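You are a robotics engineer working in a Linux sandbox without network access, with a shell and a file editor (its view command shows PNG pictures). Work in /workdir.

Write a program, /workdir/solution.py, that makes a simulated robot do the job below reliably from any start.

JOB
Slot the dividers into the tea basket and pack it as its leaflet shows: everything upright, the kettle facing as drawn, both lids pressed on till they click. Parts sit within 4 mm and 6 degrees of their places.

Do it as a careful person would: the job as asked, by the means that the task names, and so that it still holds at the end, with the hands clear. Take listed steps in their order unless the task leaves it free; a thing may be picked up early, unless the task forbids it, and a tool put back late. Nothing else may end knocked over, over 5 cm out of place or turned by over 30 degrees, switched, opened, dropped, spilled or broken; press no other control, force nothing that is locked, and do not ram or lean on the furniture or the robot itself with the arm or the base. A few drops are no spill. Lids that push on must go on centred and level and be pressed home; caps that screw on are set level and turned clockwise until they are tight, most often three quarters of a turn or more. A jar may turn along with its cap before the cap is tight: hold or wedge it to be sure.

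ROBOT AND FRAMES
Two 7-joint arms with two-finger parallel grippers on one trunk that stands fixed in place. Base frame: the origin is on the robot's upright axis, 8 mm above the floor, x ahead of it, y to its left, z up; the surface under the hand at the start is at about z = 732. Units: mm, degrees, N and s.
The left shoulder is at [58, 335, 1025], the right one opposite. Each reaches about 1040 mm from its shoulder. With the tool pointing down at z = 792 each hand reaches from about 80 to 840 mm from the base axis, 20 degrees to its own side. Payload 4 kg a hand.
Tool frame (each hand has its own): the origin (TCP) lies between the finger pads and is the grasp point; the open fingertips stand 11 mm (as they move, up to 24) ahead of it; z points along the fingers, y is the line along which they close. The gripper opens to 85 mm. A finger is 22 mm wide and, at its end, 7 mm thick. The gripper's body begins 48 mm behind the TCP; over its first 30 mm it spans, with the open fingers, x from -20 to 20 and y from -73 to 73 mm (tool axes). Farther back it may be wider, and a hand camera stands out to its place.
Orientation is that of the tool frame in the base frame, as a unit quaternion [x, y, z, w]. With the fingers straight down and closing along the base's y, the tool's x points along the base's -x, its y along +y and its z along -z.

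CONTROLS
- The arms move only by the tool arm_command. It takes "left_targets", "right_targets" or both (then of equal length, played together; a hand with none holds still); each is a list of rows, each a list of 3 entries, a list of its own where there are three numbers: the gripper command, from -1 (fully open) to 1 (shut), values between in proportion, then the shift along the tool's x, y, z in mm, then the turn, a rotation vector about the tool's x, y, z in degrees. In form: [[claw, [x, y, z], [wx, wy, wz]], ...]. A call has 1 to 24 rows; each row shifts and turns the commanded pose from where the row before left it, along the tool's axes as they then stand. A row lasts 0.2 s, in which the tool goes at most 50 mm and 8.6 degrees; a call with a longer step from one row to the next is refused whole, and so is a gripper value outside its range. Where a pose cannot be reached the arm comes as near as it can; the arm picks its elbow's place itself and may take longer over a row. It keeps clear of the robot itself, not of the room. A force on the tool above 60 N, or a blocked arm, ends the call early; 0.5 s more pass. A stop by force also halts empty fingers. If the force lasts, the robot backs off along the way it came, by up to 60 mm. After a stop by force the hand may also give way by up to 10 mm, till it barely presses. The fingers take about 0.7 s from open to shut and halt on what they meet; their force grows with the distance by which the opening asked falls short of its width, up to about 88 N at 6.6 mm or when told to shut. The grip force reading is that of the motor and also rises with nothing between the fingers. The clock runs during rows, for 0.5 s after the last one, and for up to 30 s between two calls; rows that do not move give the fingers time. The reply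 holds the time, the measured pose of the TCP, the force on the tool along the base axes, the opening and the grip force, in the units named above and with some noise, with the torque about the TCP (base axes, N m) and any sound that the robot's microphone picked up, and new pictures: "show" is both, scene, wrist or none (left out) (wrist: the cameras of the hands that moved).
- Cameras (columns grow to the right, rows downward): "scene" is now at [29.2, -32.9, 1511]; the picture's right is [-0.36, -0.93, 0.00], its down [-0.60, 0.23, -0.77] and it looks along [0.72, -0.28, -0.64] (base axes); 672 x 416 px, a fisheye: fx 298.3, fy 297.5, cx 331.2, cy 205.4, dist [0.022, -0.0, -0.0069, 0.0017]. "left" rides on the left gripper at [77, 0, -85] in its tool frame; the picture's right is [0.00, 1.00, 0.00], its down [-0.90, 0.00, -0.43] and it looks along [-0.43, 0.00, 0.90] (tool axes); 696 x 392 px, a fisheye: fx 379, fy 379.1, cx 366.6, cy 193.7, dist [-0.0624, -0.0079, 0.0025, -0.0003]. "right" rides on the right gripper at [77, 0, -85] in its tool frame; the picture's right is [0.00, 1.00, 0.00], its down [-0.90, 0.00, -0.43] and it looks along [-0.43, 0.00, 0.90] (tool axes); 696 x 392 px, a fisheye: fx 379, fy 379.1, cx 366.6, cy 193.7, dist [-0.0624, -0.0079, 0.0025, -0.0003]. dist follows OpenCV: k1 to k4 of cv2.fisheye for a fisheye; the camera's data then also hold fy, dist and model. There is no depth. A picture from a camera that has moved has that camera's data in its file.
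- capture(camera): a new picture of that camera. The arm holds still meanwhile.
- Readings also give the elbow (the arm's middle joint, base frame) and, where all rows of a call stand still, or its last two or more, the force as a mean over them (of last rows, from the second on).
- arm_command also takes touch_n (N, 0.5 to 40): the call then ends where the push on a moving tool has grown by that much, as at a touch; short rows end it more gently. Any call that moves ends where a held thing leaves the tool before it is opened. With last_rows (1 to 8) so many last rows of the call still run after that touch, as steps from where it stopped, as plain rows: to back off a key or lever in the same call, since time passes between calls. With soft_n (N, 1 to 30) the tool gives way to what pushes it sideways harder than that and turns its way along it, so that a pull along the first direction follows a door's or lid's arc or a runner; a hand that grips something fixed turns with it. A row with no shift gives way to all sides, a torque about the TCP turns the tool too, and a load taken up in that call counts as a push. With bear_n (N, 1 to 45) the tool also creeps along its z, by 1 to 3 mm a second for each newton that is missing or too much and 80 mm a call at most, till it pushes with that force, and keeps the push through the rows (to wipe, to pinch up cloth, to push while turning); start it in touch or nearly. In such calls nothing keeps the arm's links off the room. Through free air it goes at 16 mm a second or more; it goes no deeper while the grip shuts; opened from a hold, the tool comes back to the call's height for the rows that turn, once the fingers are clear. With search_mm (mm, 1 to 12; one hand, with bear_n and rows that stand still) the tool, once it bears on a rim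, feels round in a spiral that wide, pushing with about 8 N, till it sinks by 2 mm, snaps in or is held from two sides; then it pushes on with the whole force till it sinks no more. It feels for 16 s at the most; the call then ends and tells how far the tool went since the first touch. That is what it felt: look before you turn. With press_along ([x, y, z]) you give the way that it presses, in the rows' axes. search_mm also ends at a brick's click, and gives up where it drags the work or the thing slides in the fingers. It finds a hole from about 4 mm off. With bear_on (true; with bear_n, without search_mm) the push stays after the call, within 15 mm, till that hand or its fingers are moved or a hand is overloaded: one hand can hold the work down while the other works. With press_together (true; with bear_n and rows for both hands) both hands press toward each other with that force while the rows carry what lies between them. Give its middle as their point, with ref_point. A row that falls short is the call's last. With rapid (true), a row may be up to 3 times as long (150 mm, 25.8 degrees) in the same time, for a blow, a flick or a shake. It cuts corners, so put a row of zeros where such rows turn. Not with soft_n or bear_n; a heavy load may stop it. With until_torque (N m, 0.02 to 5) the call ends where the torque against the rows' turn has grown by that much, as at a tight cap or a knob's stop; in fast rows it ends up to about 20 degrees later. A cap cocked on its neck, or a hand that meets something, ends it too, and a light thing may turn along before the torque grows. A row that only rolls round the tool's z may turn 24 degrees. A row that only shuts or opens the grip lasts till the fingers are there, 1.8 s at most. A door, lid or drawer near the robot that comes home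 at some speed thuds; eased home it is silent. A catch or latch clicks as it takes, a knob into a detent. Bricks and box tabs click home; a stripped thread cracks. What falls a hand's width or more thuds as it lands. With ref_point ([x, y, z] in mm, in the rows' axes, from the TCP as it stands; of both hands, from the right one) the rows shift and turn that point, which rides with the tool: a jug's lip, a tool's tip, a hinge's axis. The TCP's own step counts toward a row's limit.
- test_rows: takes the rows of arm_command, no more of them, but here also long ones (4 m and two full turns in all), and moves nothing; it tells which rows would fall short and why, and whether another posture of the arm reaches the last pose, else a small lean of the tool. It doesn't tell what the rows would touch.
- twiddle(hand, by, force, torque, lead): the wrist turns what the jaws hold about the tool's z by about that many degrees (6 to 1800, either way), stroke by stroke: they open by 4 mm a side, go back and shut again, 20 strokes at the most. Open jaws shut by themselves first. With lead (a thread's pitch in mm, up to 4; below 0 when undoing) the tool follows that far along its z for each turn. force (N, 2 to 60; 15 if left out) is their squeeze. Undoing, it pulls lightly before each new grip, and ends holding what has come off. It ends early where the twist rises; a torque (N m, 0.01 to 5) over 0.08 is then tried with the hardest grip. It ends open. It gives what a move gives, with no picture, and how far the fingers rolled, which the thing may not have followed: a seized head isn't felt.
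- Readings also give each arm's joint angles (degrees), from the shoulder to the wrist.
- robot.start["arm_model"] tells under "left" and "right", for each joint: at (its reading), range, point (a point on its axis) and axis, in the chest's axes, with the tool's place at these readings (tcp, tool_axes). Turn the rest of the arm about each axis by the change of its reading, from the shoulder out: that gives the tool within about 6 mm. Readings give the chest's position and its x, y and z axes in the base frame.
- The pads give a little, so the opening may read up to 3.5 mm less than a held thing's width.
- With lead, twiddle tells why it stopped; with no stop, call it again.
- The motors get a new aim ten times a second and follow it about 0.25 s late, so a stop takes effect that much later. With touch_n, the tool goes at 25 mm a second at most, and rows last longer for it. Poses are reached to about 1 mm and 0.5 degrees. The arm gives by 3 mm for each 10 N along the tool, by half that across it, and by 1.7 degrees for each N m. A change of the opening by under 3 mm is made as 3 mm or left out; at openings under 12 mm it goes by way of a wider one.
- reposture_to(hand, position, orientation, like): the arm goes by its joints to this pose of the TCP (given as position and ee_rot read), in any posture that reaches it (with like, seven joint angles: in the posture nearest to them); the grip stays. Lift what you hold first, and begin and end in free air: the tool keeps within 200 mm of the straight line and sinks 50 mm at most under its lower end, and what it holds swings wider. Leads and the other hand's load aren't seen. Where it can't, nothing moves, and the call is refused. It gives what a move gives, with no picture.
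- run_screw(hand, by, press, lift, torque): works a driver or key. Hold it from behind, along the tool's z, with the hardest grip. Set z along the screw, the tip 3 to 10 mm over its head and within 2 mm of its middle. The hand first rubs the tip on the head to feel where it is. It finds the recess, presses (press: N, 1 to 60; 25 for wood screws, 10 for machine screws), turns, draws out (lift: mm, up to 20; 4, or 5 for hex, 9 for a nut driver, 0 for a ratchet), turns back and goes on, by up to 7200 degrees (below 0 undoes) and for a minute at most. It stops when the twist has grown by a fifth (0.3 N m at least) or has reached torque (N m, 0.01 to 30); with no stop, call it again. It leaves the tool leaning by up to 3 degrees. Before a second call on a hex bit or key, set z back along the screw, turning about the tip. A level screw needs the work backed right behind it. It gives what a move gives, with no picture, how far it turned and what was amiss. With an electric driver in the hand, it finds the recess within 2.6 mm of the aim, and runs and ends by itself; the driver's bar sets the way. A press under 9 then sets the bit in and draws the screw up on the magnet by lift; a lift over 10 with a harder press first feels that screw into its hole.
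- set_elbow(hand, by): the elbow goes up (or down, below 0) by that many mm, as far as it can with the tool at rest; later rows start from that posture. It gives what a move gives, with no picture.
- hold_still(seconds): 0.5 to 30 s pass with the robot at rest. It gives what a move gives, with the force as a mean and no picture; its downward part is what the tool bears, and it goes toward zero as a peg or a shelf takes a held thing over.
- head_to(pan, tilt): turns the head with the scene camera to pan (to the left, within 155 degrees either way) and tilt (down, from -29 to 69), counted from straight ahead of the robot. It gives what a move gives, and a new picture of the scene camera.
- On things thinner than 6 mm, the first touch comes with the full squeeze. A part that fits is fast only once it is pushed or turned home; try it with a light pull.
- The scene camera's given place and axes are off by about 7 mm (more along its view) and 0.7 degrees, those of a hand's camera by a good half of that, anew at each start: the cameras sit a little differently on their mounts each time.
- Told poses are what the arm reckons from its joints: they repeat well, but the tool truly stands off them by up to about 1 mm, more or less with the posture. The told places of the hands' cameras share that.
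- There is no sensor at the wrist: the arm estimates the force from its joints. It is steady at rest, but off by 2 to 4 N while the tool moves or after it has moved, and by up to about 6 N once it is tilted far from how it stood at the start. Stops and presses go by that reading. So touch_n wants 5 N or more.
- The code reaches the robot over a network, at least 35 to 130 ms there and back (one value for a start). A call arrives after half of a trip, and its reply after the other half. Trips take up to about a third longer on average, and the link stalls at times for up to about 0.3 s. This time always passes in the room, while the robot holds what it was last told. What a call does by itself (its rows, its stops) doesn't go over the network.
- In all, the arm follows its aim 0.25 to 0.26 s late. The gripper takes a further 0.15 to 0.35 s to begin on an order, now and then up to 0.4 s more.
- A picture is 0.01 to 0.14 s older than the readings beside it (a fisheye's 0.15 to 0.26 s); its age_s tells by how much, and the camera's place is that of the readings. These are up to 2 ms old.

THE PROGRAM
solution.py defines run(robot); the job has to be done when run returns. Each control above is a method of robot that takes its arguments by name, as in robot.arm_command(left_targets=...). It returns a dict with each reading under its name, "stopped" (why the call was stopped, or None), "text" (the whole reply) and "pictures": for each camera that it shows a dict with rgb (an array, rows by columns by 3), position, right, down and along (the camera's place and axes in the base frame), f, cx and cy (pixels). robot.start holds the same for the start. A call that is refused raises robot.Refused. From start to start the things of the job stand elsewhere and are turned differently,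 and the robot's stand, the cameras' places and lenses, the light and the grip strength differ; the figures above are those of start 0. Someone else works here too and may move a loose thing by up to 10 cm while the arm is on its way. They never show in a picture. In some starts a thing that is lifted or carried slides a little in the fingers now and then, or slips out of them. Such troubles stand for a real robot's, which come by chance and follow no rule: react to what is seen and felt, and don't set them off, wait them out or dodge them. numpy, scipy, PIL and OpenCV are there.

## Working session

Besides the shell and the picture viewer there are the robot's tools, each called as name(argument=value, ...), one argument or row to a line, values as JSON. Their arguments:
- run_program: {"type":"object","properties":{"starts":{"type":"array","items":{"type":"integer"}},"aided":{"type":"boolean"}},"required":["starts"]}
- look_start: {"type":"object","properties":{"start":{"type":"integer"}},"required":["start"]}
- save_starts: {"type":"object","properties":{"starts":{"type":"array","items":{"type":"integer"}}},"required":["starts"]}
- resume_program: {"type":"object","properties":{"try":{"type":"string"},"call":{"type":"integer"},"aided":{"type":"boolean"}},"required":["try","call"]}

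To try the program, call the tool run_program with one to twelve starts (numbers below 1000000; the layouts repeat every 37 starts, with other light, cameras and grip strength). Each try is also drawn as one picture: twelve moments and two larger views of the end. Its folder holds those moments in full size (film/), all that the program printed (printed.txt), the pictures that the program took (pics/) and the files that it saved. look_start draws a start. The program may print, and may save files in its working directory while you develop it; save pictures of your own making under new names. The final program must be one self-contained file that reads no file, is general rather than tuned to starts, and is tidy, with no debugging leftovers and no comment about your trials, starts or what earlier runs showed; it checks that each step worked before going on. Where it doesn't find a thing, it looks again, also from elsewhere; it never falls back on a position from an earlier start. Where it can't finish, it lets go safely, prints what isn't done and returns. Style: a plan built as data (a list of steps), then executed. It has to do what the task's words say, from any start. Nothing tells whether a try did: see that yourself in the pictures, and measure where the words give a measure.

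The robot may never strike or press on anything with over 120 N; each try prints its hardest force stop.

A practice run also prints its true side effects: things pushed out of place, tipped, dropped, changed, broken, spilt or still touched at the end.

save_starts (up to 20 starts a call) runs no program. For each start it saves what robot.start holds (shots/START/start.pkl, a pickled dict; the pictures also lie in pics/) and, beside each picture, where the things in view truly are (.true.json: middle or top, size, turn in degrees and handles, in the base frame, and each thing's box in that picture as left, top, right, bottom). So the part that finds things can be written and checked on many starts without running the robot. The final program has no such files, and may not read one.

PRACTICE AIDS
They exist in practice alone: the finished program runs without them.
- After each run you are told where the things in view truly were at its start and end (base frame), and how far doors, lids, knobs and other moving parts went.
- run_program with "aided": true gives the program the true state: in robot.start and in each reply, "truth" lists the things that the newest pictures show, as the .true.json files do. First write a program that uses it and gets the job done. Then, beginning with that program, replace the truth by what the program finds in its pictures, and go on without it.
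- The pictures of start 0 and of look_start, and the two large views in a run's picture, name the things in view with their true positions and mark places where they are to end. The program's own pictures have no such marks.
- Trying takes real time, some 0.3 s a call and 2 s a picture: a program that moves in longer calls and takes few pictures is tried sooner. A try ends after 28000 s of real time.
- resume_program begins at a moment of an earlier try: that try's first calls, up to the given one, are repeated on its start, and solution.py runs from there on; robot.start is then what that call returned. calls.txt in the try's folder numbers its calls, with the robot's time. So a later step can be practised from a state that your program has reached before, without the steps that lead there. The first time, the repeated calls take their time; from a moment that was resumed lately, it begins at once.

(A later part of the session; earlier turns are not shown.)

```bash
cd /workdir/dev; cat src/45_hand.py src/48_find.py
```

```text
# ---------------------------------------------------------------- motion

SLIDING = (3, 0.7, 3, 1, 5, 1)
HARDEST_PRESS = 49


class Hand:
    """One arm with its gripper and camera. Its setbacks are the poses at which something went wrong."""

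    def __init__(self, robot, name, room):
        start = robot.start
        chest = shift(*start["chest position"])
        chest[:3, :3] = np.transpose(start["chest axes"])
        self.robot, self.name, self.room = robot, name, room
        self.side = 1 if name == "left" else -1
        self.arm = Arm(start["arm_model"][name], chest)
        self.home = shift(370, 335 * self.side, 1070) @ turn(z=70 * self.side) @ DOWN
        self.mount, self.claw, self.parked = np.eye(4), -1.0, False
        self.grasp, self.clicked, self.aim, self.setbacks = None, False, None, []
        self.read(start)
        self.at_rest = self.arm.skeleton(self.angles[None])[0]
        room.hands.append(self)

    def read(self, reply):
        self.pose = shift(*reply[self.name + "_position"])
        self.pose[:3, :3] = Rotation.from_quat(reply[self.name + "_ee_rot"]).as_matrix()
        self.angles = np.array(reply[self.name + "_joint angles"])
        self.gap = float(np.clip(reply[self.name + "_finger_gap"], 0, 85.4))
        self.force = np.array(reply[self.name + "_wrist_force"])
        self.grip = reply[self.name + "_finger_force"]
        self.clicked |= "snap" in str(reply.get("heard"))
        return reply

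    @property
    def load(self):
        return next((part for part in self.room.parts if part.carrier is self), None)

    @property
    def grips(self):
        return self.grip > 3 and self.gap > 1.6

    def cloud(self):
        """Points all over the gripper and its load, in the tool's frame."""
        cloud, load = gripper(round(self.gap)).cloud, self.load
        return np.vstack([cloud, apply(load.local, load.shape.cloud)]) if load else cloud

    def order(self, control, **arguments):
        """Use one of the robot's controls; returns why it was stopped, if it was."""
        try:
            return self.read(getattr(self.robot, control)(**arguments))["stopped"]
        except self.robot.Refused as refusal:
            raise Trouble(f"the {self.name} arm refuses: {refusal}") from refusal

    def rows(self, rows, **options):
        return self.order("arm_command", **{self.name + "_targets": rows}, **options)

    def rest(self, count=1, **options):
        return self.rows([[self.claw, [0, 0, 0], [0, 0, 0]]] * count, **options)

    def set_gap(self, gap):
        self.claw = float(np.clip(1 - gap / 42.5, -1, 1))
        self.rest()

    def look(self):
        """A picture from the hand's camera. It also tells whether the load has slid in the fingers."""
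        self.rest()
        view = View(self.robot.capture(camera=self.name)["pictures"][self.name], self.mount,
                    [Body(fingers(round(self.gap)), self.pose)])
        view.gap, load = self.gap, self.load
        if load and load.kind not in DIVIDERS:
            score, pose = fit(load, [view], SLIDING, axes=self.pose)
            if score > 1.2 * match(load, [view]) + 0.1:
                load.set(pose, self)
        if load:
            view.screens.append(Body(load.shape, load.pose))
        return view

    def play(self, path, **options):
        """Go through closely spaced poses; returns why the arm stopped early, if it did."""
        for first in range(0, len(path), 24):
            poses = np.array([self.pose, *path[first:first + 24]])
            steps = inv(poses[:-1]) @ poses[1:]
            stopped = self.rows([[self.claw, step[:3, 3].tolist(), rotation_vector(step).tolist()] for step in steps],
                                **options)
            if stopped:
                return stopped
        return None

    def margin(self, angles):
        """Above zero where a posture keeps off the joints' ends, the room and the other arm."""
        return np.minimum(self.arm.slack(angles), self.room.arm_room(self, angles) / 3)

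    def postures(self, pose):
        """The postures in which the arm can take a pose, as (how awkward it is, joint angles)."""
        postures = self.arm.postures(pose)
        margins = self.margin(postures) if len(postures) else []
        return [(12 / margin + rank / 3, postures[rank]) for rank, margin in enumerate(margins) if margin > 1.5]

    def postures_near(self, pose, angles, limit=np.inf):
        """The postures for a pose that differ from these angles by less than limit, the best first."""
        rated = [(strain, np.abs(posture - angles).max(), posture) for strain, posture in self.postures(pose)]
        return [posture for _, change, posture in sorted(rated, key=lambda r: r[0] + r[1] / 40) if change < limit]

    def strain(self, *poses):
        """How awkward the worst of these poses is for the arm; infinite if it can't be taken."""
        worst = 0
        for pose in poses:
            if worst < np.inf:
                worst = max(worst, min((strain for strain, _ in self.postures(pose)), default=np.inf))
        return worst

    def raised(self, angles, z):
        """A like posture with the tool at least this high, drawn toward the shoulder as far as its reach demands."""
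        pose = self.arm.forward(angles[None])[0][0]
        inward = unit((self.arm.shoulder - pose[:3, 3])[:2])
        poses = [shift(*inward * distance) @ at_height(pose, z) for distance in range(0, 200, 30) if z > pose[2, 3] + 6]
        return next((posture for pose in poses for posture in self.postures_near(pose, angles, 70)), angles)

    def routes(self, goal, lowest):
        """The stops of ways to a pose, as postures: first those that cross above the height lowest."""
        low = min(self.pose[2, 3], goal[2, 3])
        tiers = max(low, lowest) + np.array([0, 25, 60, 110, 180]), np.arange(low, lowest, 40)[::-1]
        hub = self.arm.postures(shift(450, 200 * self.side, 1050) @ DOWN)[0]
        ends = self.postures_near(goal, self.angles)[:3]
        for levels, by_hub in itertools.product(tiers, (False, True)):
            for end, z in itertools.product(ends, levels):
                up, over = self.raised(self.angles, z), self.raised(end, z)
                turning = [np.r_[hub[:6], stop[6]] for stop in (up, over) if by_hub]
                yield [self.angles, up, *turning, over, end]

    def way_to(self, goal):
        """The postures, one for each row, of the first route to a pose that is clear."""
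        cloud = self.cloud()

        def gaps(poses):
            return self.room.gaps(swept(poses, cloud), [self.load])

        ends = gaps([self.pose, goal])
        wanted = np.minimum(0.7 * ends, ends - 4)
        hang = max(-(cloud @ pose[2, :3]).min() for pose in (self.pose, goal))
        across = np.linalg.norm((goal - self.pose)[:2, 3]) > 30
        lowest = self.room.skyline(self.pose[:3, 3], goal[:3, 3]) + hang + 25 if across else 0
        for stops in self.routes(goal, lowest):
            track = self.arm.track(stops)
            margins = self.margin(track)
            if margins.min() > min(margins[0], 1) - 1 and (gaps(self.arm.forward(track)[0]) > wanted).all():
                return track[2::2]
        raise Trouble(f"the {self.name} hand finds no clear way")

    def keeps_to(self, track, path):
        """For how many rows the arm, which picks its elbow's place itself, stays well enough on a track."""
        angles = self.angles[None]
        for row, (planned, pose, least) in enumerate(zip(track, path, np.minimum(self.margin(track), 8) - 3)):
            before, (angles, miss) = angles, self.arm.approach(angles, pose, 3)
            strays = np.abs(angles - before).max() > 28 or np.abs(angles - planned).max() > 70
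            if strays or miss[0] > 3 or self.margin(angles)[0] < least:
                return row
        return len(track)

    def swing_elbow(self, angles):
        quaternion = Rotation.from_matrix(self.pose[:3, :3]).as_quat()
        self.order("reposture_to", hand=self.name, position=self.pose[:3, 3].tolist(),
                   orientation=quaternion.tolist(), like=angles.tolist())

    def go(self, goal, precise=True):
        """Travel to a pose, with the other arm out of the way."""
        for other in self.room.hands:
            if other is not self and not other.parked:
                other.park()
        self.parked = False
        self.travel(goal)
        if precise:
            self.settle(goal)

    def travel(self, goal):
        easier = self.postures_near(self.pose, self.angles, 100)
        if easier and self.margin(self.angles[None])[0] < 0:
            self.swing_elbow(easier[0])
        track = self.way_to(goal)
        path = [*self.arm.forward(track)[0][:-1], goal]
        while path:
            count = max(self.keeps_to(track, path), 1)
            stopped = self.play(path[:count])
            if stopped:
                raise Trouble(f"the {self.name} hand was stopped: {stopped}")
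            if count < len(path):
                self.swing_elbow(track[count - 1])
            track, path = track[count:], path[count:]

    def look_at(self, point, distance, yaw, pitch=22):
        """A picture of a point; the hand leans toward its shoulder if it can't get there otherwise."""
        hinge = unit(np.cross([0, 0, 1], self.arm.shoulder - point))
        for lean, farther in itertools.product((0, 12, 24, 36), (0, 50)):
            pose = (shift(*point) @ turn(*lean * hinge) @ turn(z=yaw) @ turn(y=180 - pitch)
                    @ shift(z=-distance - farther) @ inv(CAMERA))
            if self.strain(pose) < 4 and self.room.gaps(apply(pose, self.cloud()), [self.load]).min() > 20:
                self.go(pose, precise=False)
                return self.look()
        return None

    def choose_home(self, work):
        """Park from now on well away from this point, as far as that is easy for the arm."""
        homes = [shift(x, y * self.side) @ self.home for x in (0, -60, -120) for y in (0, 60, 120)]
        self.home = max((home for home in homes if self.strain(home) < 0.7), default=self.home,
                        key=lambda home: min(np.linalg.norm(home[:2, 3] - work[:2]), 380))
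        self.parked = False

    def park(self):
        self.travel(self.home)
        self.parked, self.at_rest = True, self.arm.skeleton(self.angles[None])[0]

    def settle(self, goal):
        """Make up for what a move has left."""
        for _ in range(2):
            distance, angle = difference(self.pose, goal)
            if distance > 0.6 or angle > 0.3:
                self.play(between(self.pose, goal))

    def slide(self, goal, touch=None):
        """Move straight to a pose nearby; returns why the hand stopped short, if it did."""
        step = max(difference(self.pose, goal)[0] / 23, 4 if touch else 20)
        return self.play(between(self.pose, goal, step), **({"touch_n": touch} if touch else {}))

    def withdraw(self):
        """Back away from the work: upward with a load, else along the opened fingers."""
        if not self.load and self.gap < 80:
            self.set_gap(self.gap + 8)
        if self.pose[2, 3] < self.home[2, 3] - 130:
            self.slide(shift(z=60) @ self.pose if self.load else self.pose @ shift(z=-60))
        if not self.load:
            self.set_gap(85)

    def press(self):
        """Push straight down, step by step, till something clicks or the push is spent; then ease off."""
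        start, pushed = self.pose, np.zeros(6)
        for _ in range(20):
            way = (self.pose - start)[:3, 3]
            if self.clicked or self.force[2] > HARDEST_PRESS or way[2] < -7:
                break
            step = np.r_[np.r_[-0.8 * way[:2], -2.5] @ self.pose[:3, :3], rotation_vector(inv(self.pose) @ start) / 2]
            if self.rows([[self.claw, step[:3].tolist(), step[3:].tolist()]]):
                return
            pushed += step
        back = (np.r_[(self.pose - start)[:3, 3] @ self.pose[:3, :3], 0, 0, 0] - pushed) / 4
        self.rows([[self.claw, back[:3].tolist(), back[3:].tolist()]] * 4)


# ---------------------------------------------------------------- finding things in pictures

Find = namedtuple("Find", "score kind pose")

LEVEL = (4, 4, 0, 0, 0, 4)
LOOSE = (4, 4, 4, 6, 6, 6)
SURE, LIKELY, GONE = 0.72, 0.45, 0.33
STAGES = ("standing", "astray", "lying", "propped")


def spaced(low, high, step):
    """The middles of equal stretches, none longer than step, that fill a range."""
    ends = np.linspace(low, high, int(np.ceil((high - low) / step)) + 1)
    return (ends[1:] + ends[:-1]) / 2


def laid(shape, pose, point):
    """The pose moved so that the shape's middle is over the point and its lowest corner level with it."""
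    body = Body(shape, pose)
    return shift(*point - np.r_[middle(body)[:2], heights(body)[0]]) @ pose


def search(shape, poses, views, reach, spread, others=(), reaches=(8, 3, 1.5), keep=3):
    """The best fits of a shape that start within reach of one of the poses, as (match, pose)."""
    starts = []
    for score, pose in sorted((scan(Body(shape, pose), views, reach) for pose in poses), key=lambda found: -found[0]):
        if len(starts) < keep and all(np.any(np.array(difference(pose, start)) > (12, 20)) for start in starts):
            starts.append(pose)
    return sorted((fit(Body(shape, pose), views, spread, others, reaches=reaches) for pose in starts),
                  key=lambda found: -found[0])


def yaws(symmetry):
    return [turn(z=yaw) for yaw in np.arange(0, 360 / symmetry, 15)]


def stances(kind, room, stage):
    """Poses from which to seek a kind of thing at one of the STAGES."""
    board, basket = room.one(BOARD).pose, room.one(BASKET).pose
    xs, ys = spaced(-430, 430, 80), spaced(-160, 160, 80)
    on_board = [board @ shift(x, y) for x in xs for y in ys]
    on_board = [spot for spot in on_board if (np.abs((inv(basket) @ spot)[:2, 3]) > (125, 80)).any()]
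    beside = [board @ shift(x, y, -10) for x in [*xs, 470, 550] for y in [-200, *ys, 200] if x > 430 or abs(y) > 160]
    inside = [basket @ shift(x, y, FLOOR) for x in spaced(-120, 120, 80) for y in (-40, 40)]
    edges = ([board @ shift(x, 160 * side, -10) @ turn(z=90 * side) for x in xs for side in (1, -1)]
             + [board @ shift(430, y, -10) for y in ys])
    upright, lying = yaws(kind.symmetry), [yaw @ rest for yaw in yaws(1) for rest in kind.rests]
    choices = {"standing": [(on_board, upright)],
               "astray": [(beside + inside, upright), (edges, [turn(y=16) @ yaw for yaw in upright])],
               "lying": [(beside + on_board + inside, lying)],
               "propped": [(beside + inside, [yaw @ turn(y=60) for yaw in yaws(1) if kind.rests])]}
    if kind in DIVIDERS:
        racked = [spot @ shift(z=STAND_FLOOR) for spot in on_board]
        choices["standing"] = [([board @ shift(x, 0, STAND_FLOOR) for x in xs[:3]], [turn(z=90)])]
        choices["astray"] = [(racked, [turn(z=yaw) for yaw in range(60, 121, 6)]), (inside, yaws(2)[::6])]
    return [laid(kind.shape, spot @ attitude, spot[:3, 3])
            for spots, attitudes in choices[stage] for spot in spots for attitude in attitudes]


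def overlaps(body, others):
    points = apply(body.pose, body.shape.cloud)
    return any(np.mean(other.shape.distance(apply(inv(other.pose), points)) < -2) > 0.04 for other in others)


def rate(kind, pose, views, others):
    """How surely a thing of this kind is at this pose: about 1 for certain, 0 where it can't be."""
    body = Body(kind.shape, pose)
    if kind.hue and np.linalg.norm(hue(body, kind.hue_from, views, others) - kind.hue) > 0.36:
        return 0.0
    solid = [other for other in others if not (kind in DIVIDERS and other.kind in (STAND, *DIVIDERS))]
    return 0.0 if overlaps(body, solid) else match(body, views, others) / kind.clarity


def settled(kind, pose, views, room, others):
    """The pose refitted flat on what is under it, if the pictures agree with that."""
    body = Body(kind.shape, pose)
    centre, up = middle(body), pose[2, :3]
    ground = room.ground(centre)
    wanted = max(((rest @ spin)[2, :3] for rest in (np.eye(4), *kind.rests) for spin in alike(kind)), key=up.dot)
    if up @ wanted < np.cos(np.radians(13)) or abs(heights(body)[0] - ground) > 5.5:
        return pose
    flat = laid(kind.shape, pose @ turn(*np.degrees(np.cross(wanted, up))), np.r_[centre[:2], ground])
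    score, flat = fit(Body(kind.shape, flat), views, LEVEL, others, reaches=(4, 1.5))
    return flat if score > 0.82 * match(body, views, others) else pose


def seek(kind, poses, views, room, reach=44, keep=4):
    """Finds of a kind of thing that start from these poses."""
    others, finds = room.screening(), []
    for view in views:
        view.blot_out(others)
    for _, pose in search(kind.shape, poses, views, reach, LEVEL if kind in DIVIDERS else LOOSE, others, keep=keep):
        pose = settled(kind, pose, views, room, others)
        finds.append(Find(rate(kind, pose, views, others), kind, pose))
    return finds


def refit(part, views, room):
    """Bring a part's pose up to date, keeping it level unless the pictures speak against that.

    Returns whether it is still there.
    """
    others = room.screening(part)
    score, pose = fit(part, views, LEVEL, others)
    if part.kind is not BASKET:
        loose_score, loose = fit(Body(part.shape, pose), views, LOOSE, others)
        if loose_score > 1.1 * score + 0.1:
            score, pose = loose_score, loose
    if score > GONE * part.kind.clarity:
        part.set(pose, part.carrier)
    return score > GONE * part.kind.clarity
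```

```bash
cd /workdir/dev; cat src/50_survey.py src/60_choose.py; cat x_run.py sub.py chk.py
```

```text
# ---------------------------------------------------------------- looking around

# Where each hand looks, in the board's frame (x to the robot's right, y away from it), and from which side.
SURVEY = {"left": [(-100, -130, 0), (-340, -60, 0), (-310, 40, 70)],
          "right": [(120, -140, 0), (330, -150, 0), (300, 80, 0), (460, 90, -20), (450, -20, -80)]}


class Surveyor:
    """Fills the room with what the cameras show."""

    def __init__(self, robot, room):
        self.robot, self.room = robot, room
        self.ready, self.rounds, self.close_ups = False, 0, []

    def get_bearings(self):
        """Find the furniture and the basket, calibrate the hands' cameras, and find the parts."""
        room = self.room
        room.parts = room.of(TRUNK, WALL)
        for hand in room.hands:
            hand.park()
        self.overview()
        basket, board = room.one(BASKET), room.one(BOARD)
        for hand in room.hands:
            hand.choose_home(middle(basket))
        close, views = [], []
        for hand in room.hands:
            rough = basket.pose
            close += self.calibrate(hand)
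            if not views:
                board.set(basket.pose @ inv(rough) @ board.pose)
            views += self.survey(hand)
        ends = [basket.pose @ turn(z=yaw) for yaw in (0, 180)]
        basket.set(max(ends, key=lambda pose: match(Body(RIBS, pose), close, [basket])))
        self.find_furniture(close + views, 12)
        self.ready = True
        self.take_stock(close + views)
        if room.missing():
            self.search_everywhere()

    def overview(self):
        """The basket and the furniture, roughly, from the head's camera."""
        room = self.room
        for pan, tilt_down in ((0, 55), (-15, 50), (15, 60)):
            view = View(self.robot.head_to(pan=pan, tilt=tilt_down)["pictures"]["scene"], np.eye(4))
            view.blot_out([])
            poses = [shift(x, y, 745) @ turn(z=yaw) for x in spaced(350, 850, 100) for y in spaced(-300, 300, 100)
                     for yaw in range(-180, 0, 6)]
            score, pose = search(BASKET.shape, poses, [view], 52, (5, 5, 8, 0, 0, 3), reaches=(12, 6, 3))[0]
            if score > 0.33:
                break
        else:
            raise Trouble("the basket is not to be seen")
        basket = room.add(BASKET, pose)
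        room.add(BASKET_FLOOR, pose, basket)
        view.blot_out([basket])
        poses = [shift(x, y, 0) @ shift(*pose[:3, 3]) @ turn(z=yaw) for x in (-100, 0, 100) for y in (-100, 0, 100)
                 for yaw in range(-130, -50, 2)]
        board = room.add(BOARD, search(BOARD.shape, poses, [view], 52, (5, 5, 0, 0, 0, 1), [basket], (12, 6, 3))[0][1])
        room.add(TABLE, board.pose, board)
        room.add(LEAFLET, board.pose, board)
        self.find_furniture([view], 0)

    def find_furniture(self, views, doubt):
        """Find the wall and the leaflet; doubt is how far off the board's known place may be."""
        room = self.room
        basket, board = room.one(BASKET), room.one(BOARD)
        if doubt:
            level = Body(BOARD.shape, at_height(board.pose, basket.pose[2, 3]))
            board.set(fit(level, views, (5, 5, 0, 0, 0, 1), [basket], reaches=(doubt, 4, 1.5))[1])
        for view in views:
            view.blot_out([basket, board])
        walls = [shift(x) @ turn(z=yaw) for x in spaced(520, 720, 40) for yaw in range(-6, 7, 2)]
        leaflets = [shift(x, y, -10) @ turn(z=yaw) for x in spaced(0, 320, 80) for y in (220, 300)
                    for yaw in range(-12, 13, 3)]
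        for kind, places, reach in ((WALL, walls, 20), (LEAFLET, leaflets, 40)):
            found = search(kind.shape, [board.pose @ place for place in places], views, reach, (4, 4, 0, 0, 0, 1.5),
                           [basket], (12, 6, 3))
            room.one(kind).set(found[0][1], board)

    def calibrate(self, hand):
        """Find a hand camera's error by looking at the basket from three sides."""
        basket = self.room.one(BASKET)
        hand.mount[:] = np.eye(4)
        views = [hand.look_at(middle(basket), 280, yaw * hand.side) for yaw in (180, 90, 10)]
        views = [view for view in views if view]
        if len(views) > 1:
            self.seek_basket(views[-1:], 30, 4)
            basket.set(calibrate(hand.mount, basket, views, ()))
            if min(match(basket, [view]) for view in views) > 0.5:
                return views
        raise Trouble(f"the {hand.name} camera could not be calibrated")

    def seek_basket(self, views, reach, twist):
        basket = self.room.one(BASKET)
        for view in views:
            view.blot_out([])
        offsets = spaced(-reach, reach, 60)
        poses = [shift(x, y) @ basket.pose @ turn(z=yaw) for x in offsets for y in offsets
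                 for yaw in range(-twist, twist + 1, 2)]
        basket.set(search(BASKET.shape, poses, views, 32, (4, 4, 0, 0, 0, 2))[0][1])

    def survey(self, hand):
        """Pictures of a hand's side of the table, from other angles in each round."""
        board, aside = self.room.one(BOARD).pose, (0, 40, -40)[self.rounds % 3]
        views = [hand.look_at(apply(board, np.array([x, y, 30])), 330, heading(board) + 90 + yaw + aside)
                 for x, y, yaw in SURVEY[hand.name]]
        return [view for view in views if view]

    def look_round(self, point, distance, count=3):
        """Pictures of a point from several sides."""
        hands = sorted(self.room.hands, key=lambda hand: -hand.side * point[1])
        hand = next((hand for hand in hands if not hand.load), hands[0])
        views = []
        for yaw in (10, 90, 170, 50, 130, 220):
            if len(views) < count:
                views += filter(None, [hand.look_at(point, distance, yaw * hand.side)])
        return views

    def look_again(self, point):
        """Find out how things now stand near a point, and farther off if something has gone."""
        views = self.look_round(point, 300)
        self.review(views)
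        self.take_stock(views)
        if self.room.missing():
            self.search_everywhere()

    def search_everywhere(self):
        self.rounds += 1
        views = self.look_round(middle(self.room.one(BASKET)), 300, 2)
        views += [view for hand in self.room.hands for view in self.survey(hand)]
        self.review(views)
        self.take_stock(views)

    def review(self, views):
        """Bring the known things up to date, and forget those that are no longer where they were."""
        room = self.room
        basket = room.one(BASKET)
        if exposure(basket, views, room.screening(basket)) > 150 and match(basket, views, room.screening(basket)) < 0.4:
            self.seek_basket(views, 120, 24)
        for part in [basket, *room.of(*PACKED)]:
            if part.carrier in room.hands or part.carrier and part.kind in DIVIDERS:
                continue
            shows = exposure(part, views, room.screening(part)) > max(30, 0.35 * exposure(part, views, []))
            if shows and not refit(part, views, room) and part is not basket:
                room.parts.remove(part)

    def take_stock(self, views):
        """Seek the missing things in these pictures, and look closer at what is in doubt."""
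        room, doubts, self.close_ups = self.room, [], []
        for stage in STAGES:
            kinds = room.missing()
            while kinds:
                finds = [find for kind in kinds for find in seek(kind, stances(kind, room, stage), views, room)]
                doubts += finds
                added = [find.kind for find in sorted(finds, key=lambda find: -find.score) if self.accept(find, views)]
                kinds = [kind for kind in room.missing() if kind in added]
        for find in sorted(doubts, key=lambda find: -find.score):
            if find.kind in room.missing() and rate(find.kind, find.pose, views, room.screening()) > LIKELY:
                self.examine(find)
        racked = [part for part in room.of(*DIVIDERS) if part.carrier is None]
        if len(racked) == sum(step.kind in DIVIDERS for step in PLAN):
            centre = np.mean([part.pose[:3, 3] for part in racked], 0)
            room.parts = [part for part in room.parts if part.kind is not STAND]
            room.add(STAND, shift(*centre) @ shift(z=-STAND_FLOOR) @ turn(z=heading(racked[0].pose)))

    def accept(self, find, views):
        """Enter a find in the room if it is sure; one that doesn't stand upright gets a closer look first."""
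        if find.kind not in self.room.missing() or rate(find.kind, find.pose, views, self.room.screening()) < SURE:
            return False
        if tilt(find.pose) > 1:
            return self.examine(find)
        self.room.add(find.kind, find.pose)
        return True

    def examine(self, find):
        """Look closely at a find, and enter it in the room if it holds up."""
        point = middle(Body(find.kind.shape, find.pose))
        views = next((views for aim, views in self.close_ups if np.linalg.norm(aim - point) < 60), None)
        if views is None:
            views = self.look_round(point, 230)
            self.close_ups.append((point, views))
        finds = seek(find.kind, [find.pose], views, self.room, reach=4) if views else []
        if finds and finds[0].score > 0.6:
            self.room.add(find.kind, finds[0].pose)
            return True
        return False


# ---------------------------------------------------------------- choosing grasps

Move = namedtuple("Move", "cost hand part grasp goal")

HOVER = 60
RELEASE = 8
AWKWARD, TOO_HARD = 9, 45


def opening(width, play):
    return round(min(max(width + play, 15), 85))


def tightness(room, part, tool, width, play=RELEASE):
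    """How closely the gripper passes other things on its way in and out; infinite where it would touch."""
    backs = np.linspace(0, HOVER, 4)
    points = np.vstack([swept([tool @ shift(z=-back) for back in backs], gripper(opening(width, play)).cloud),
                        swept([shift(z=back) @ tool for back in backs], gripper(round(width)).cloud)])
    gaps = room.gaps(points, [part])
    rolls_aside = [other.kind.symmetry == ROUND and other.fallen for other in room.parts]
    gaps = np.where(rolls_aside, np.maximum(gaps, 2.5 + gaps / 6), gaps)
    return np.sum(6 / gaps - 6 / FAR) if gaps.min() > 1.2 else np.inf


def efforts(room, part, tool, width):
    """What it costs each hand to take or leave a part with the tool at this pose."""
    lean = 180 - tilt(tool)
    cost = (lean / 35) ** 2 + tightness(room, part, tool, width) if lean < 67 else np.inf
    if cost == np.inf:
        return [cost] * len(room.hands)
    poses = (shift(z=HOVER) @ tool, tool, tool @ shift(z=-HOVER))
    return [cost + hand.strain(*poses) + max(-hand.side * tool[1, 3] - 60, 0) / 30
            + 4 * sum(max(difference(tool, setback)) < 25 for setback in hand.setbacks) for hand in room.hands]


def best_move(room, part, holds, goals):
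    """The easiest way to bring a part to one of the goals in one grasp, or None."""
    best, limit, turns = None, TOO_HARD, alike(part.kind)
    ends = [goal @ spin for goal in goals for spin in turns]
    for hold in sorted(holds, key=lambda hold: hold.cost):
        if hold.cost >= limit or not ends:
            break
        takes = np.array([efforts(room, part, part.pose @ spin @ hold.pose, hold.width) for spin in turns])
        if hold.cost + takes.min() >= limit:
            continue
        leaves = np.array([efforts(room, part, end @ hold.pose, hold.width) for end in ends])
        twists = np.array([[difference(part.pose @ spin, end)[1] for end in ends] for spin in turns])
        costs = hold.cost + takes[:, None] + leaves + twists[..., None] / 300
        i, j, k = np.unravel_index(costs.argmin(), costs.shape)
        if costs[i, j, k] < limit:
            limit = costs[i, j, k]
            best = Move(limit, room.hands[k], part, hold._replace(pose=turns[i] @ hold.pose), ends[j] @ inv(turns[i]))
    return best


def best_landing(room, hand, goals):
    """The easiest way to bring a hand's load to one of the goals, or None."""
    part = hand.load
    moves = [Move(efforts(room, part, end @ inv(part.local), hand.grasp.width)[room.hands.index(hand)]
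                  + difference(part.pose, end)[1] / 300, hand, part, hand.grasp, end)
             for end in (goal @ spin for goal in goals for spin in alike(part.kind))]
    return min((move for move in moves if move.cost < TOO_HARD), key=lambda move: move.cost, default=None)


def free_spots(room, part, count=4):
    """Places on the board with much room about them, the ones near the part preferred."""
    board = room.one(BOARD).pose
    others = np.vstack([apply(other.pose, other.shape.cloud[::3]) for other in room.screening(part)])[:, :2]
    spots = [board @ shift(x, y) for x in range(-380, 381, 20) for y in range(-120, 121, 20)]
    spaces = np.array([np.linalg.norm(others - spot[:2, 3], axis=1).min() for spot in spots])
    merits = np.minimum(spaces, 110) - np.array([difference(spot, part.pose)[0] for spot in spots]) / 10
    chosen = []
    for i in np.argsort(-merits):
        roomy = spaces[i] > np.linalg.norm(part.shape.corners[:, :2], axis=1).max() + 15
        if roomy and len(chosen) < count and all(difference(spots[i], spot)[0] > 70 for spot in chosen):
            chosen.append(spots[i])
    return chosen


def beds(room, part, spots):
    """Poses in which a part can lie at these spots so that a slanting hand easily stands it up."""
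    def strain(bed):
        return min(hand.strain(bed @ shift(z=40) @ turn(y=225) @ turn(z=roll)) for hand in room.hands for roll in (0, 180))

    easy = sorted((spot @ yaw for spot in spots for yaw in yaws(1)[::3] if part.kind.rests), key=strain)[:8]
    return [laid(part.shape, bed @ turn(z=-np.degrees(np.arctan2(rest[1, 2], rest[0, 2]))) @ rest, bed[:3, 3])
            for bed in easy for rest in part.kind.rests]




import pickle as _pk, time as _tm, traceback as _tb
_LOG=[]; _EV=[]; _CALLS=[0]; _T0=_tm.time(); _TRUTH=[None]; _PICS=[0]; _P=[None]; _SHORT=[]
def _ps(p): return '(%.1f %.1f %.1f y%.1f t%.1f)'%(*p[:3,3],heading(p),tilt(p))
def _log(*a): print('c%d'%_CALLS[0],*a,file=open('long.txt','a'))
class _Spy:
    def __init__(s,r): s.r=r
    def __getattr__(s,n):
        a=getattr(s.r,n)
        if n not in('capture','head_to','arm_command','hold_still','reposture_to'): return a
        def f(**k):
            r=a(**k); _CALLS[0]+=1
            if n in('capture','head_to'): _TRUTH[0]=r.get('truth'); s.pic=r['pictures']
            if r.get('stopped') and 'as much as was asked' not in r['stopped'] or r.get('heard'): _log('   !',r.get('stopped'),r.get('heard'))
            return r
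        return f
def _snap(room): return [(p.kind.name,p.pose,p.carrier in room.hands) for p in room.parts]
_look=Hand.look
def _look2(self):
    l0=self.load.local if self.load else None
    v=_look(self); v.index=len(_LOG); p=self.robot.pic[self.name]
    _LOG.append(dict(hand=self.name,picture=dict(p,rgb=None),png=cv2.imencode('.jpg',p['rgb'][...,::-1],[1,98,cv2.IMWRITE_JPEG_SAMPLING_FACTOR,0x111111])[1],tool=self.pose,gap=self.gap,mount=self.mount.copy(),truth=_TRUTH[0],call=_CALLS[0],angles=self.angles,parts=_snap(self.room)))
    if l0 is not None:
        l=self.load.local; sc=v.screens; v.screens=sc[:1]; m=match(self.load,[v]); v.screens=sc
        _log('   look',v.index,'load m%.2f'%m,'gap %.1f grip %.0f'%(self.gap,self.grip),*(('SLID',np.round(l[:3,3]-l0[:3,3],1),np.round(rotation_vector(l@inv(l0)),1)) if np.abs(l-l0).max()>1e-6 else ()))
    return v
Hand.look=_look2
_refit=refit
def refit(part,views,room):
    p0=part.pose; ok=_refit(part,views,room)
    _log('   refit',part.kind.name,[v.index for v in views][:4],ok,'m%.2f'%match(part,views,room.screening(part)),'d%.1f/%.1f'%difference(p0,part.pose),_ps(part.local) if part.carrier else '')
    return ok
def _wrap(c,n,pre=None,post=None):
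    g=getattr(c,n)
    def f(self,*a,**k):
        if pre: pre(self,*a,**k)
        try: r=g(self,*a,**k)
        except Trouble as e:
            if not hasattr(e,'seen'): e.seen=1; _log('TROUBLE',n,e); _SHORT.append('c%d %s'%(_CALLS[0],str(e)[:60]))
            raise
        if post: post(self,r,*a,**k)
        return r
    setattr(c,n,f)
_wrap(Packer,'advance',lambda s,st:_log('STEP',st.kind.name,'t%d'%(_tm.time()-_T0)))
_wrap(Packer,'pick',lambda s,m:_log(' pick',m.hand.name,'cost %.1f'%m.cost,_ps(m.part.pose),'tool',_ps(m.part.pose@m.grasp.pose),'->',_ps(m.goal@m.grasp.pose)),lambda s,r,m:_log('   gap %.1f grip %.0f'%(m.hand.gap,m.hand.grip)))
_wrap(Packer,'lower',None,lambda s,r,h,c,p,sh:_log('   down',c.kind.name,np.round((h.load.pose-c.pose@p)[:3,3],1),'F',np.round(h.force)))
_wrap(Hand,'press',None,lambda s,r:_log('   pressed',s.clicked,np.round(s.force)))
_wrap(Hand,'slide',None,lambda s,r,g,touch=None:r and _log('   slide stop',np.round((s.pose-g)[:3,3],1),np.round(s.force)))
_wrap(Packer,'recover',lambda s:_log('RECOVER'))
_wrap(Surveyor,'get_bearings',None,lambda s,r:_log('BEARINGS',[k.name for k in s.room.missing()],'t%d'%(_tm.time()-_T0)))
_wrap(Surveyor,'search_everywhere',lambda s:(_log('EVERYWHERE',[k.name for k in s.room.missing()]),_SHORT.append('c%d everywhere'%_CALLS[0])))
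_wrap(Surveyor,'examine',None,lambda s,r,f:_log('  examine',f.kind.name,'%.2f'%f.score,_ps(f.pose),r,len(_LOG)-1))
_wrap(Room,'add',None,lambda s,r,k,p,c=None:_log('  add',k.name,_ps(p)))
_wrap(Packer,'__init__',lambda s,r:_P.__setitem__(0,s))
_seek=seek
def seek(kind,poses,views,room,**k):
    F=_seek(kind,poses,views,room,**k)
    if F: _log('   seek',kind.name,len(poses),*['%.2f'%f.score for f in F])
    return F
_run=run
def run(robot):
    try: _run(_Spy(robot))
    except Exception: _log(_tb.format_exc()); print(_tb.format_exc()[-400:])
    finally:
        _pk.dump(dict(log=_LOG,parts=_snap(_P[0].room),mounts={h.name:h.mount for h in _P[0].hands},truth=robot.start.get('truth')),open('log.pkl','wb'))
        print('calls',_CALLS[0],'t%d'%(_tm.time()-_T0),'; '.join(_SHORT[:6]),len(_SHORT))
def sub(f,a,b,n=1):
    f=f if f.startswith('/') else '/workdir/dev/'+f
    s=open(f).read(); assert s.count(a)==n,(f,a,s.count(a)); open(f,'w').write(s.replace(a,b))
def cut(f,a,b,new):
    f='/workdir/dev/'+f; s=open(f).read(); i=s.index(a); j=s.index(b,i) if b else len(s); open(f,'w').write(s[:i]+new+s[j:])
"""chk.py RUNPREFIX: final errors (mm, basket frame) from the last truths of aided runs"""
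from lk import *
for d in sorted(glob.glob('/workdir/runs/%s*'%sys.argv[1]),key=lambda d:int(d.split('start')[1])):
    D=load(os.path.basename(d)); T=max([e['truth'] or [] for e in D['log'][-3:]][::-1],key=len)
    b=[t for t in T if 'purple' in t['name']]
    if not b: print(d,'no basket'); continue
    own=[p for n,p,h in D['parts'] if n=='basket'][0]; B=shift(*b[0]['centre'][:2],own[2,3])@turn(z=heading(own)); out=['basket %s %.1f'%((own[:2,3]-B[:2,3]).round(1),(heading(own)-b[0]['yaw']+180)%360-180)]
    at={BASKET:B}
    for s in PLAN:
        g=at[s.on]@s.place; at[s.kind]=g; m=apply(g,s.kind.shape.middle); c=[t for t in T if NAMES.get(t['name'])==s.kind.name]
        if not c: out.append(s.kind.name+'?'); continue
        t=min(c,key=lambda t:np.linalg.norm(t['centre']-m)); e=(t['centre']-m)@B[:3,:3]; per=360/s.kind.symmetry
        y=0 if s.kind.symmetry==ROUND else (t['yaw']-heading(g)+per/2)%per-per/2
        if np.linalg.norm(e)>1.9 or abs(y)>2 or t['tilt']>1: out.append('%s %s y%.0f t%d'%(s.kind.name,e.round(1),y,t['tilt']))
    print(os.path.basename(d),'; '.join(out))
```

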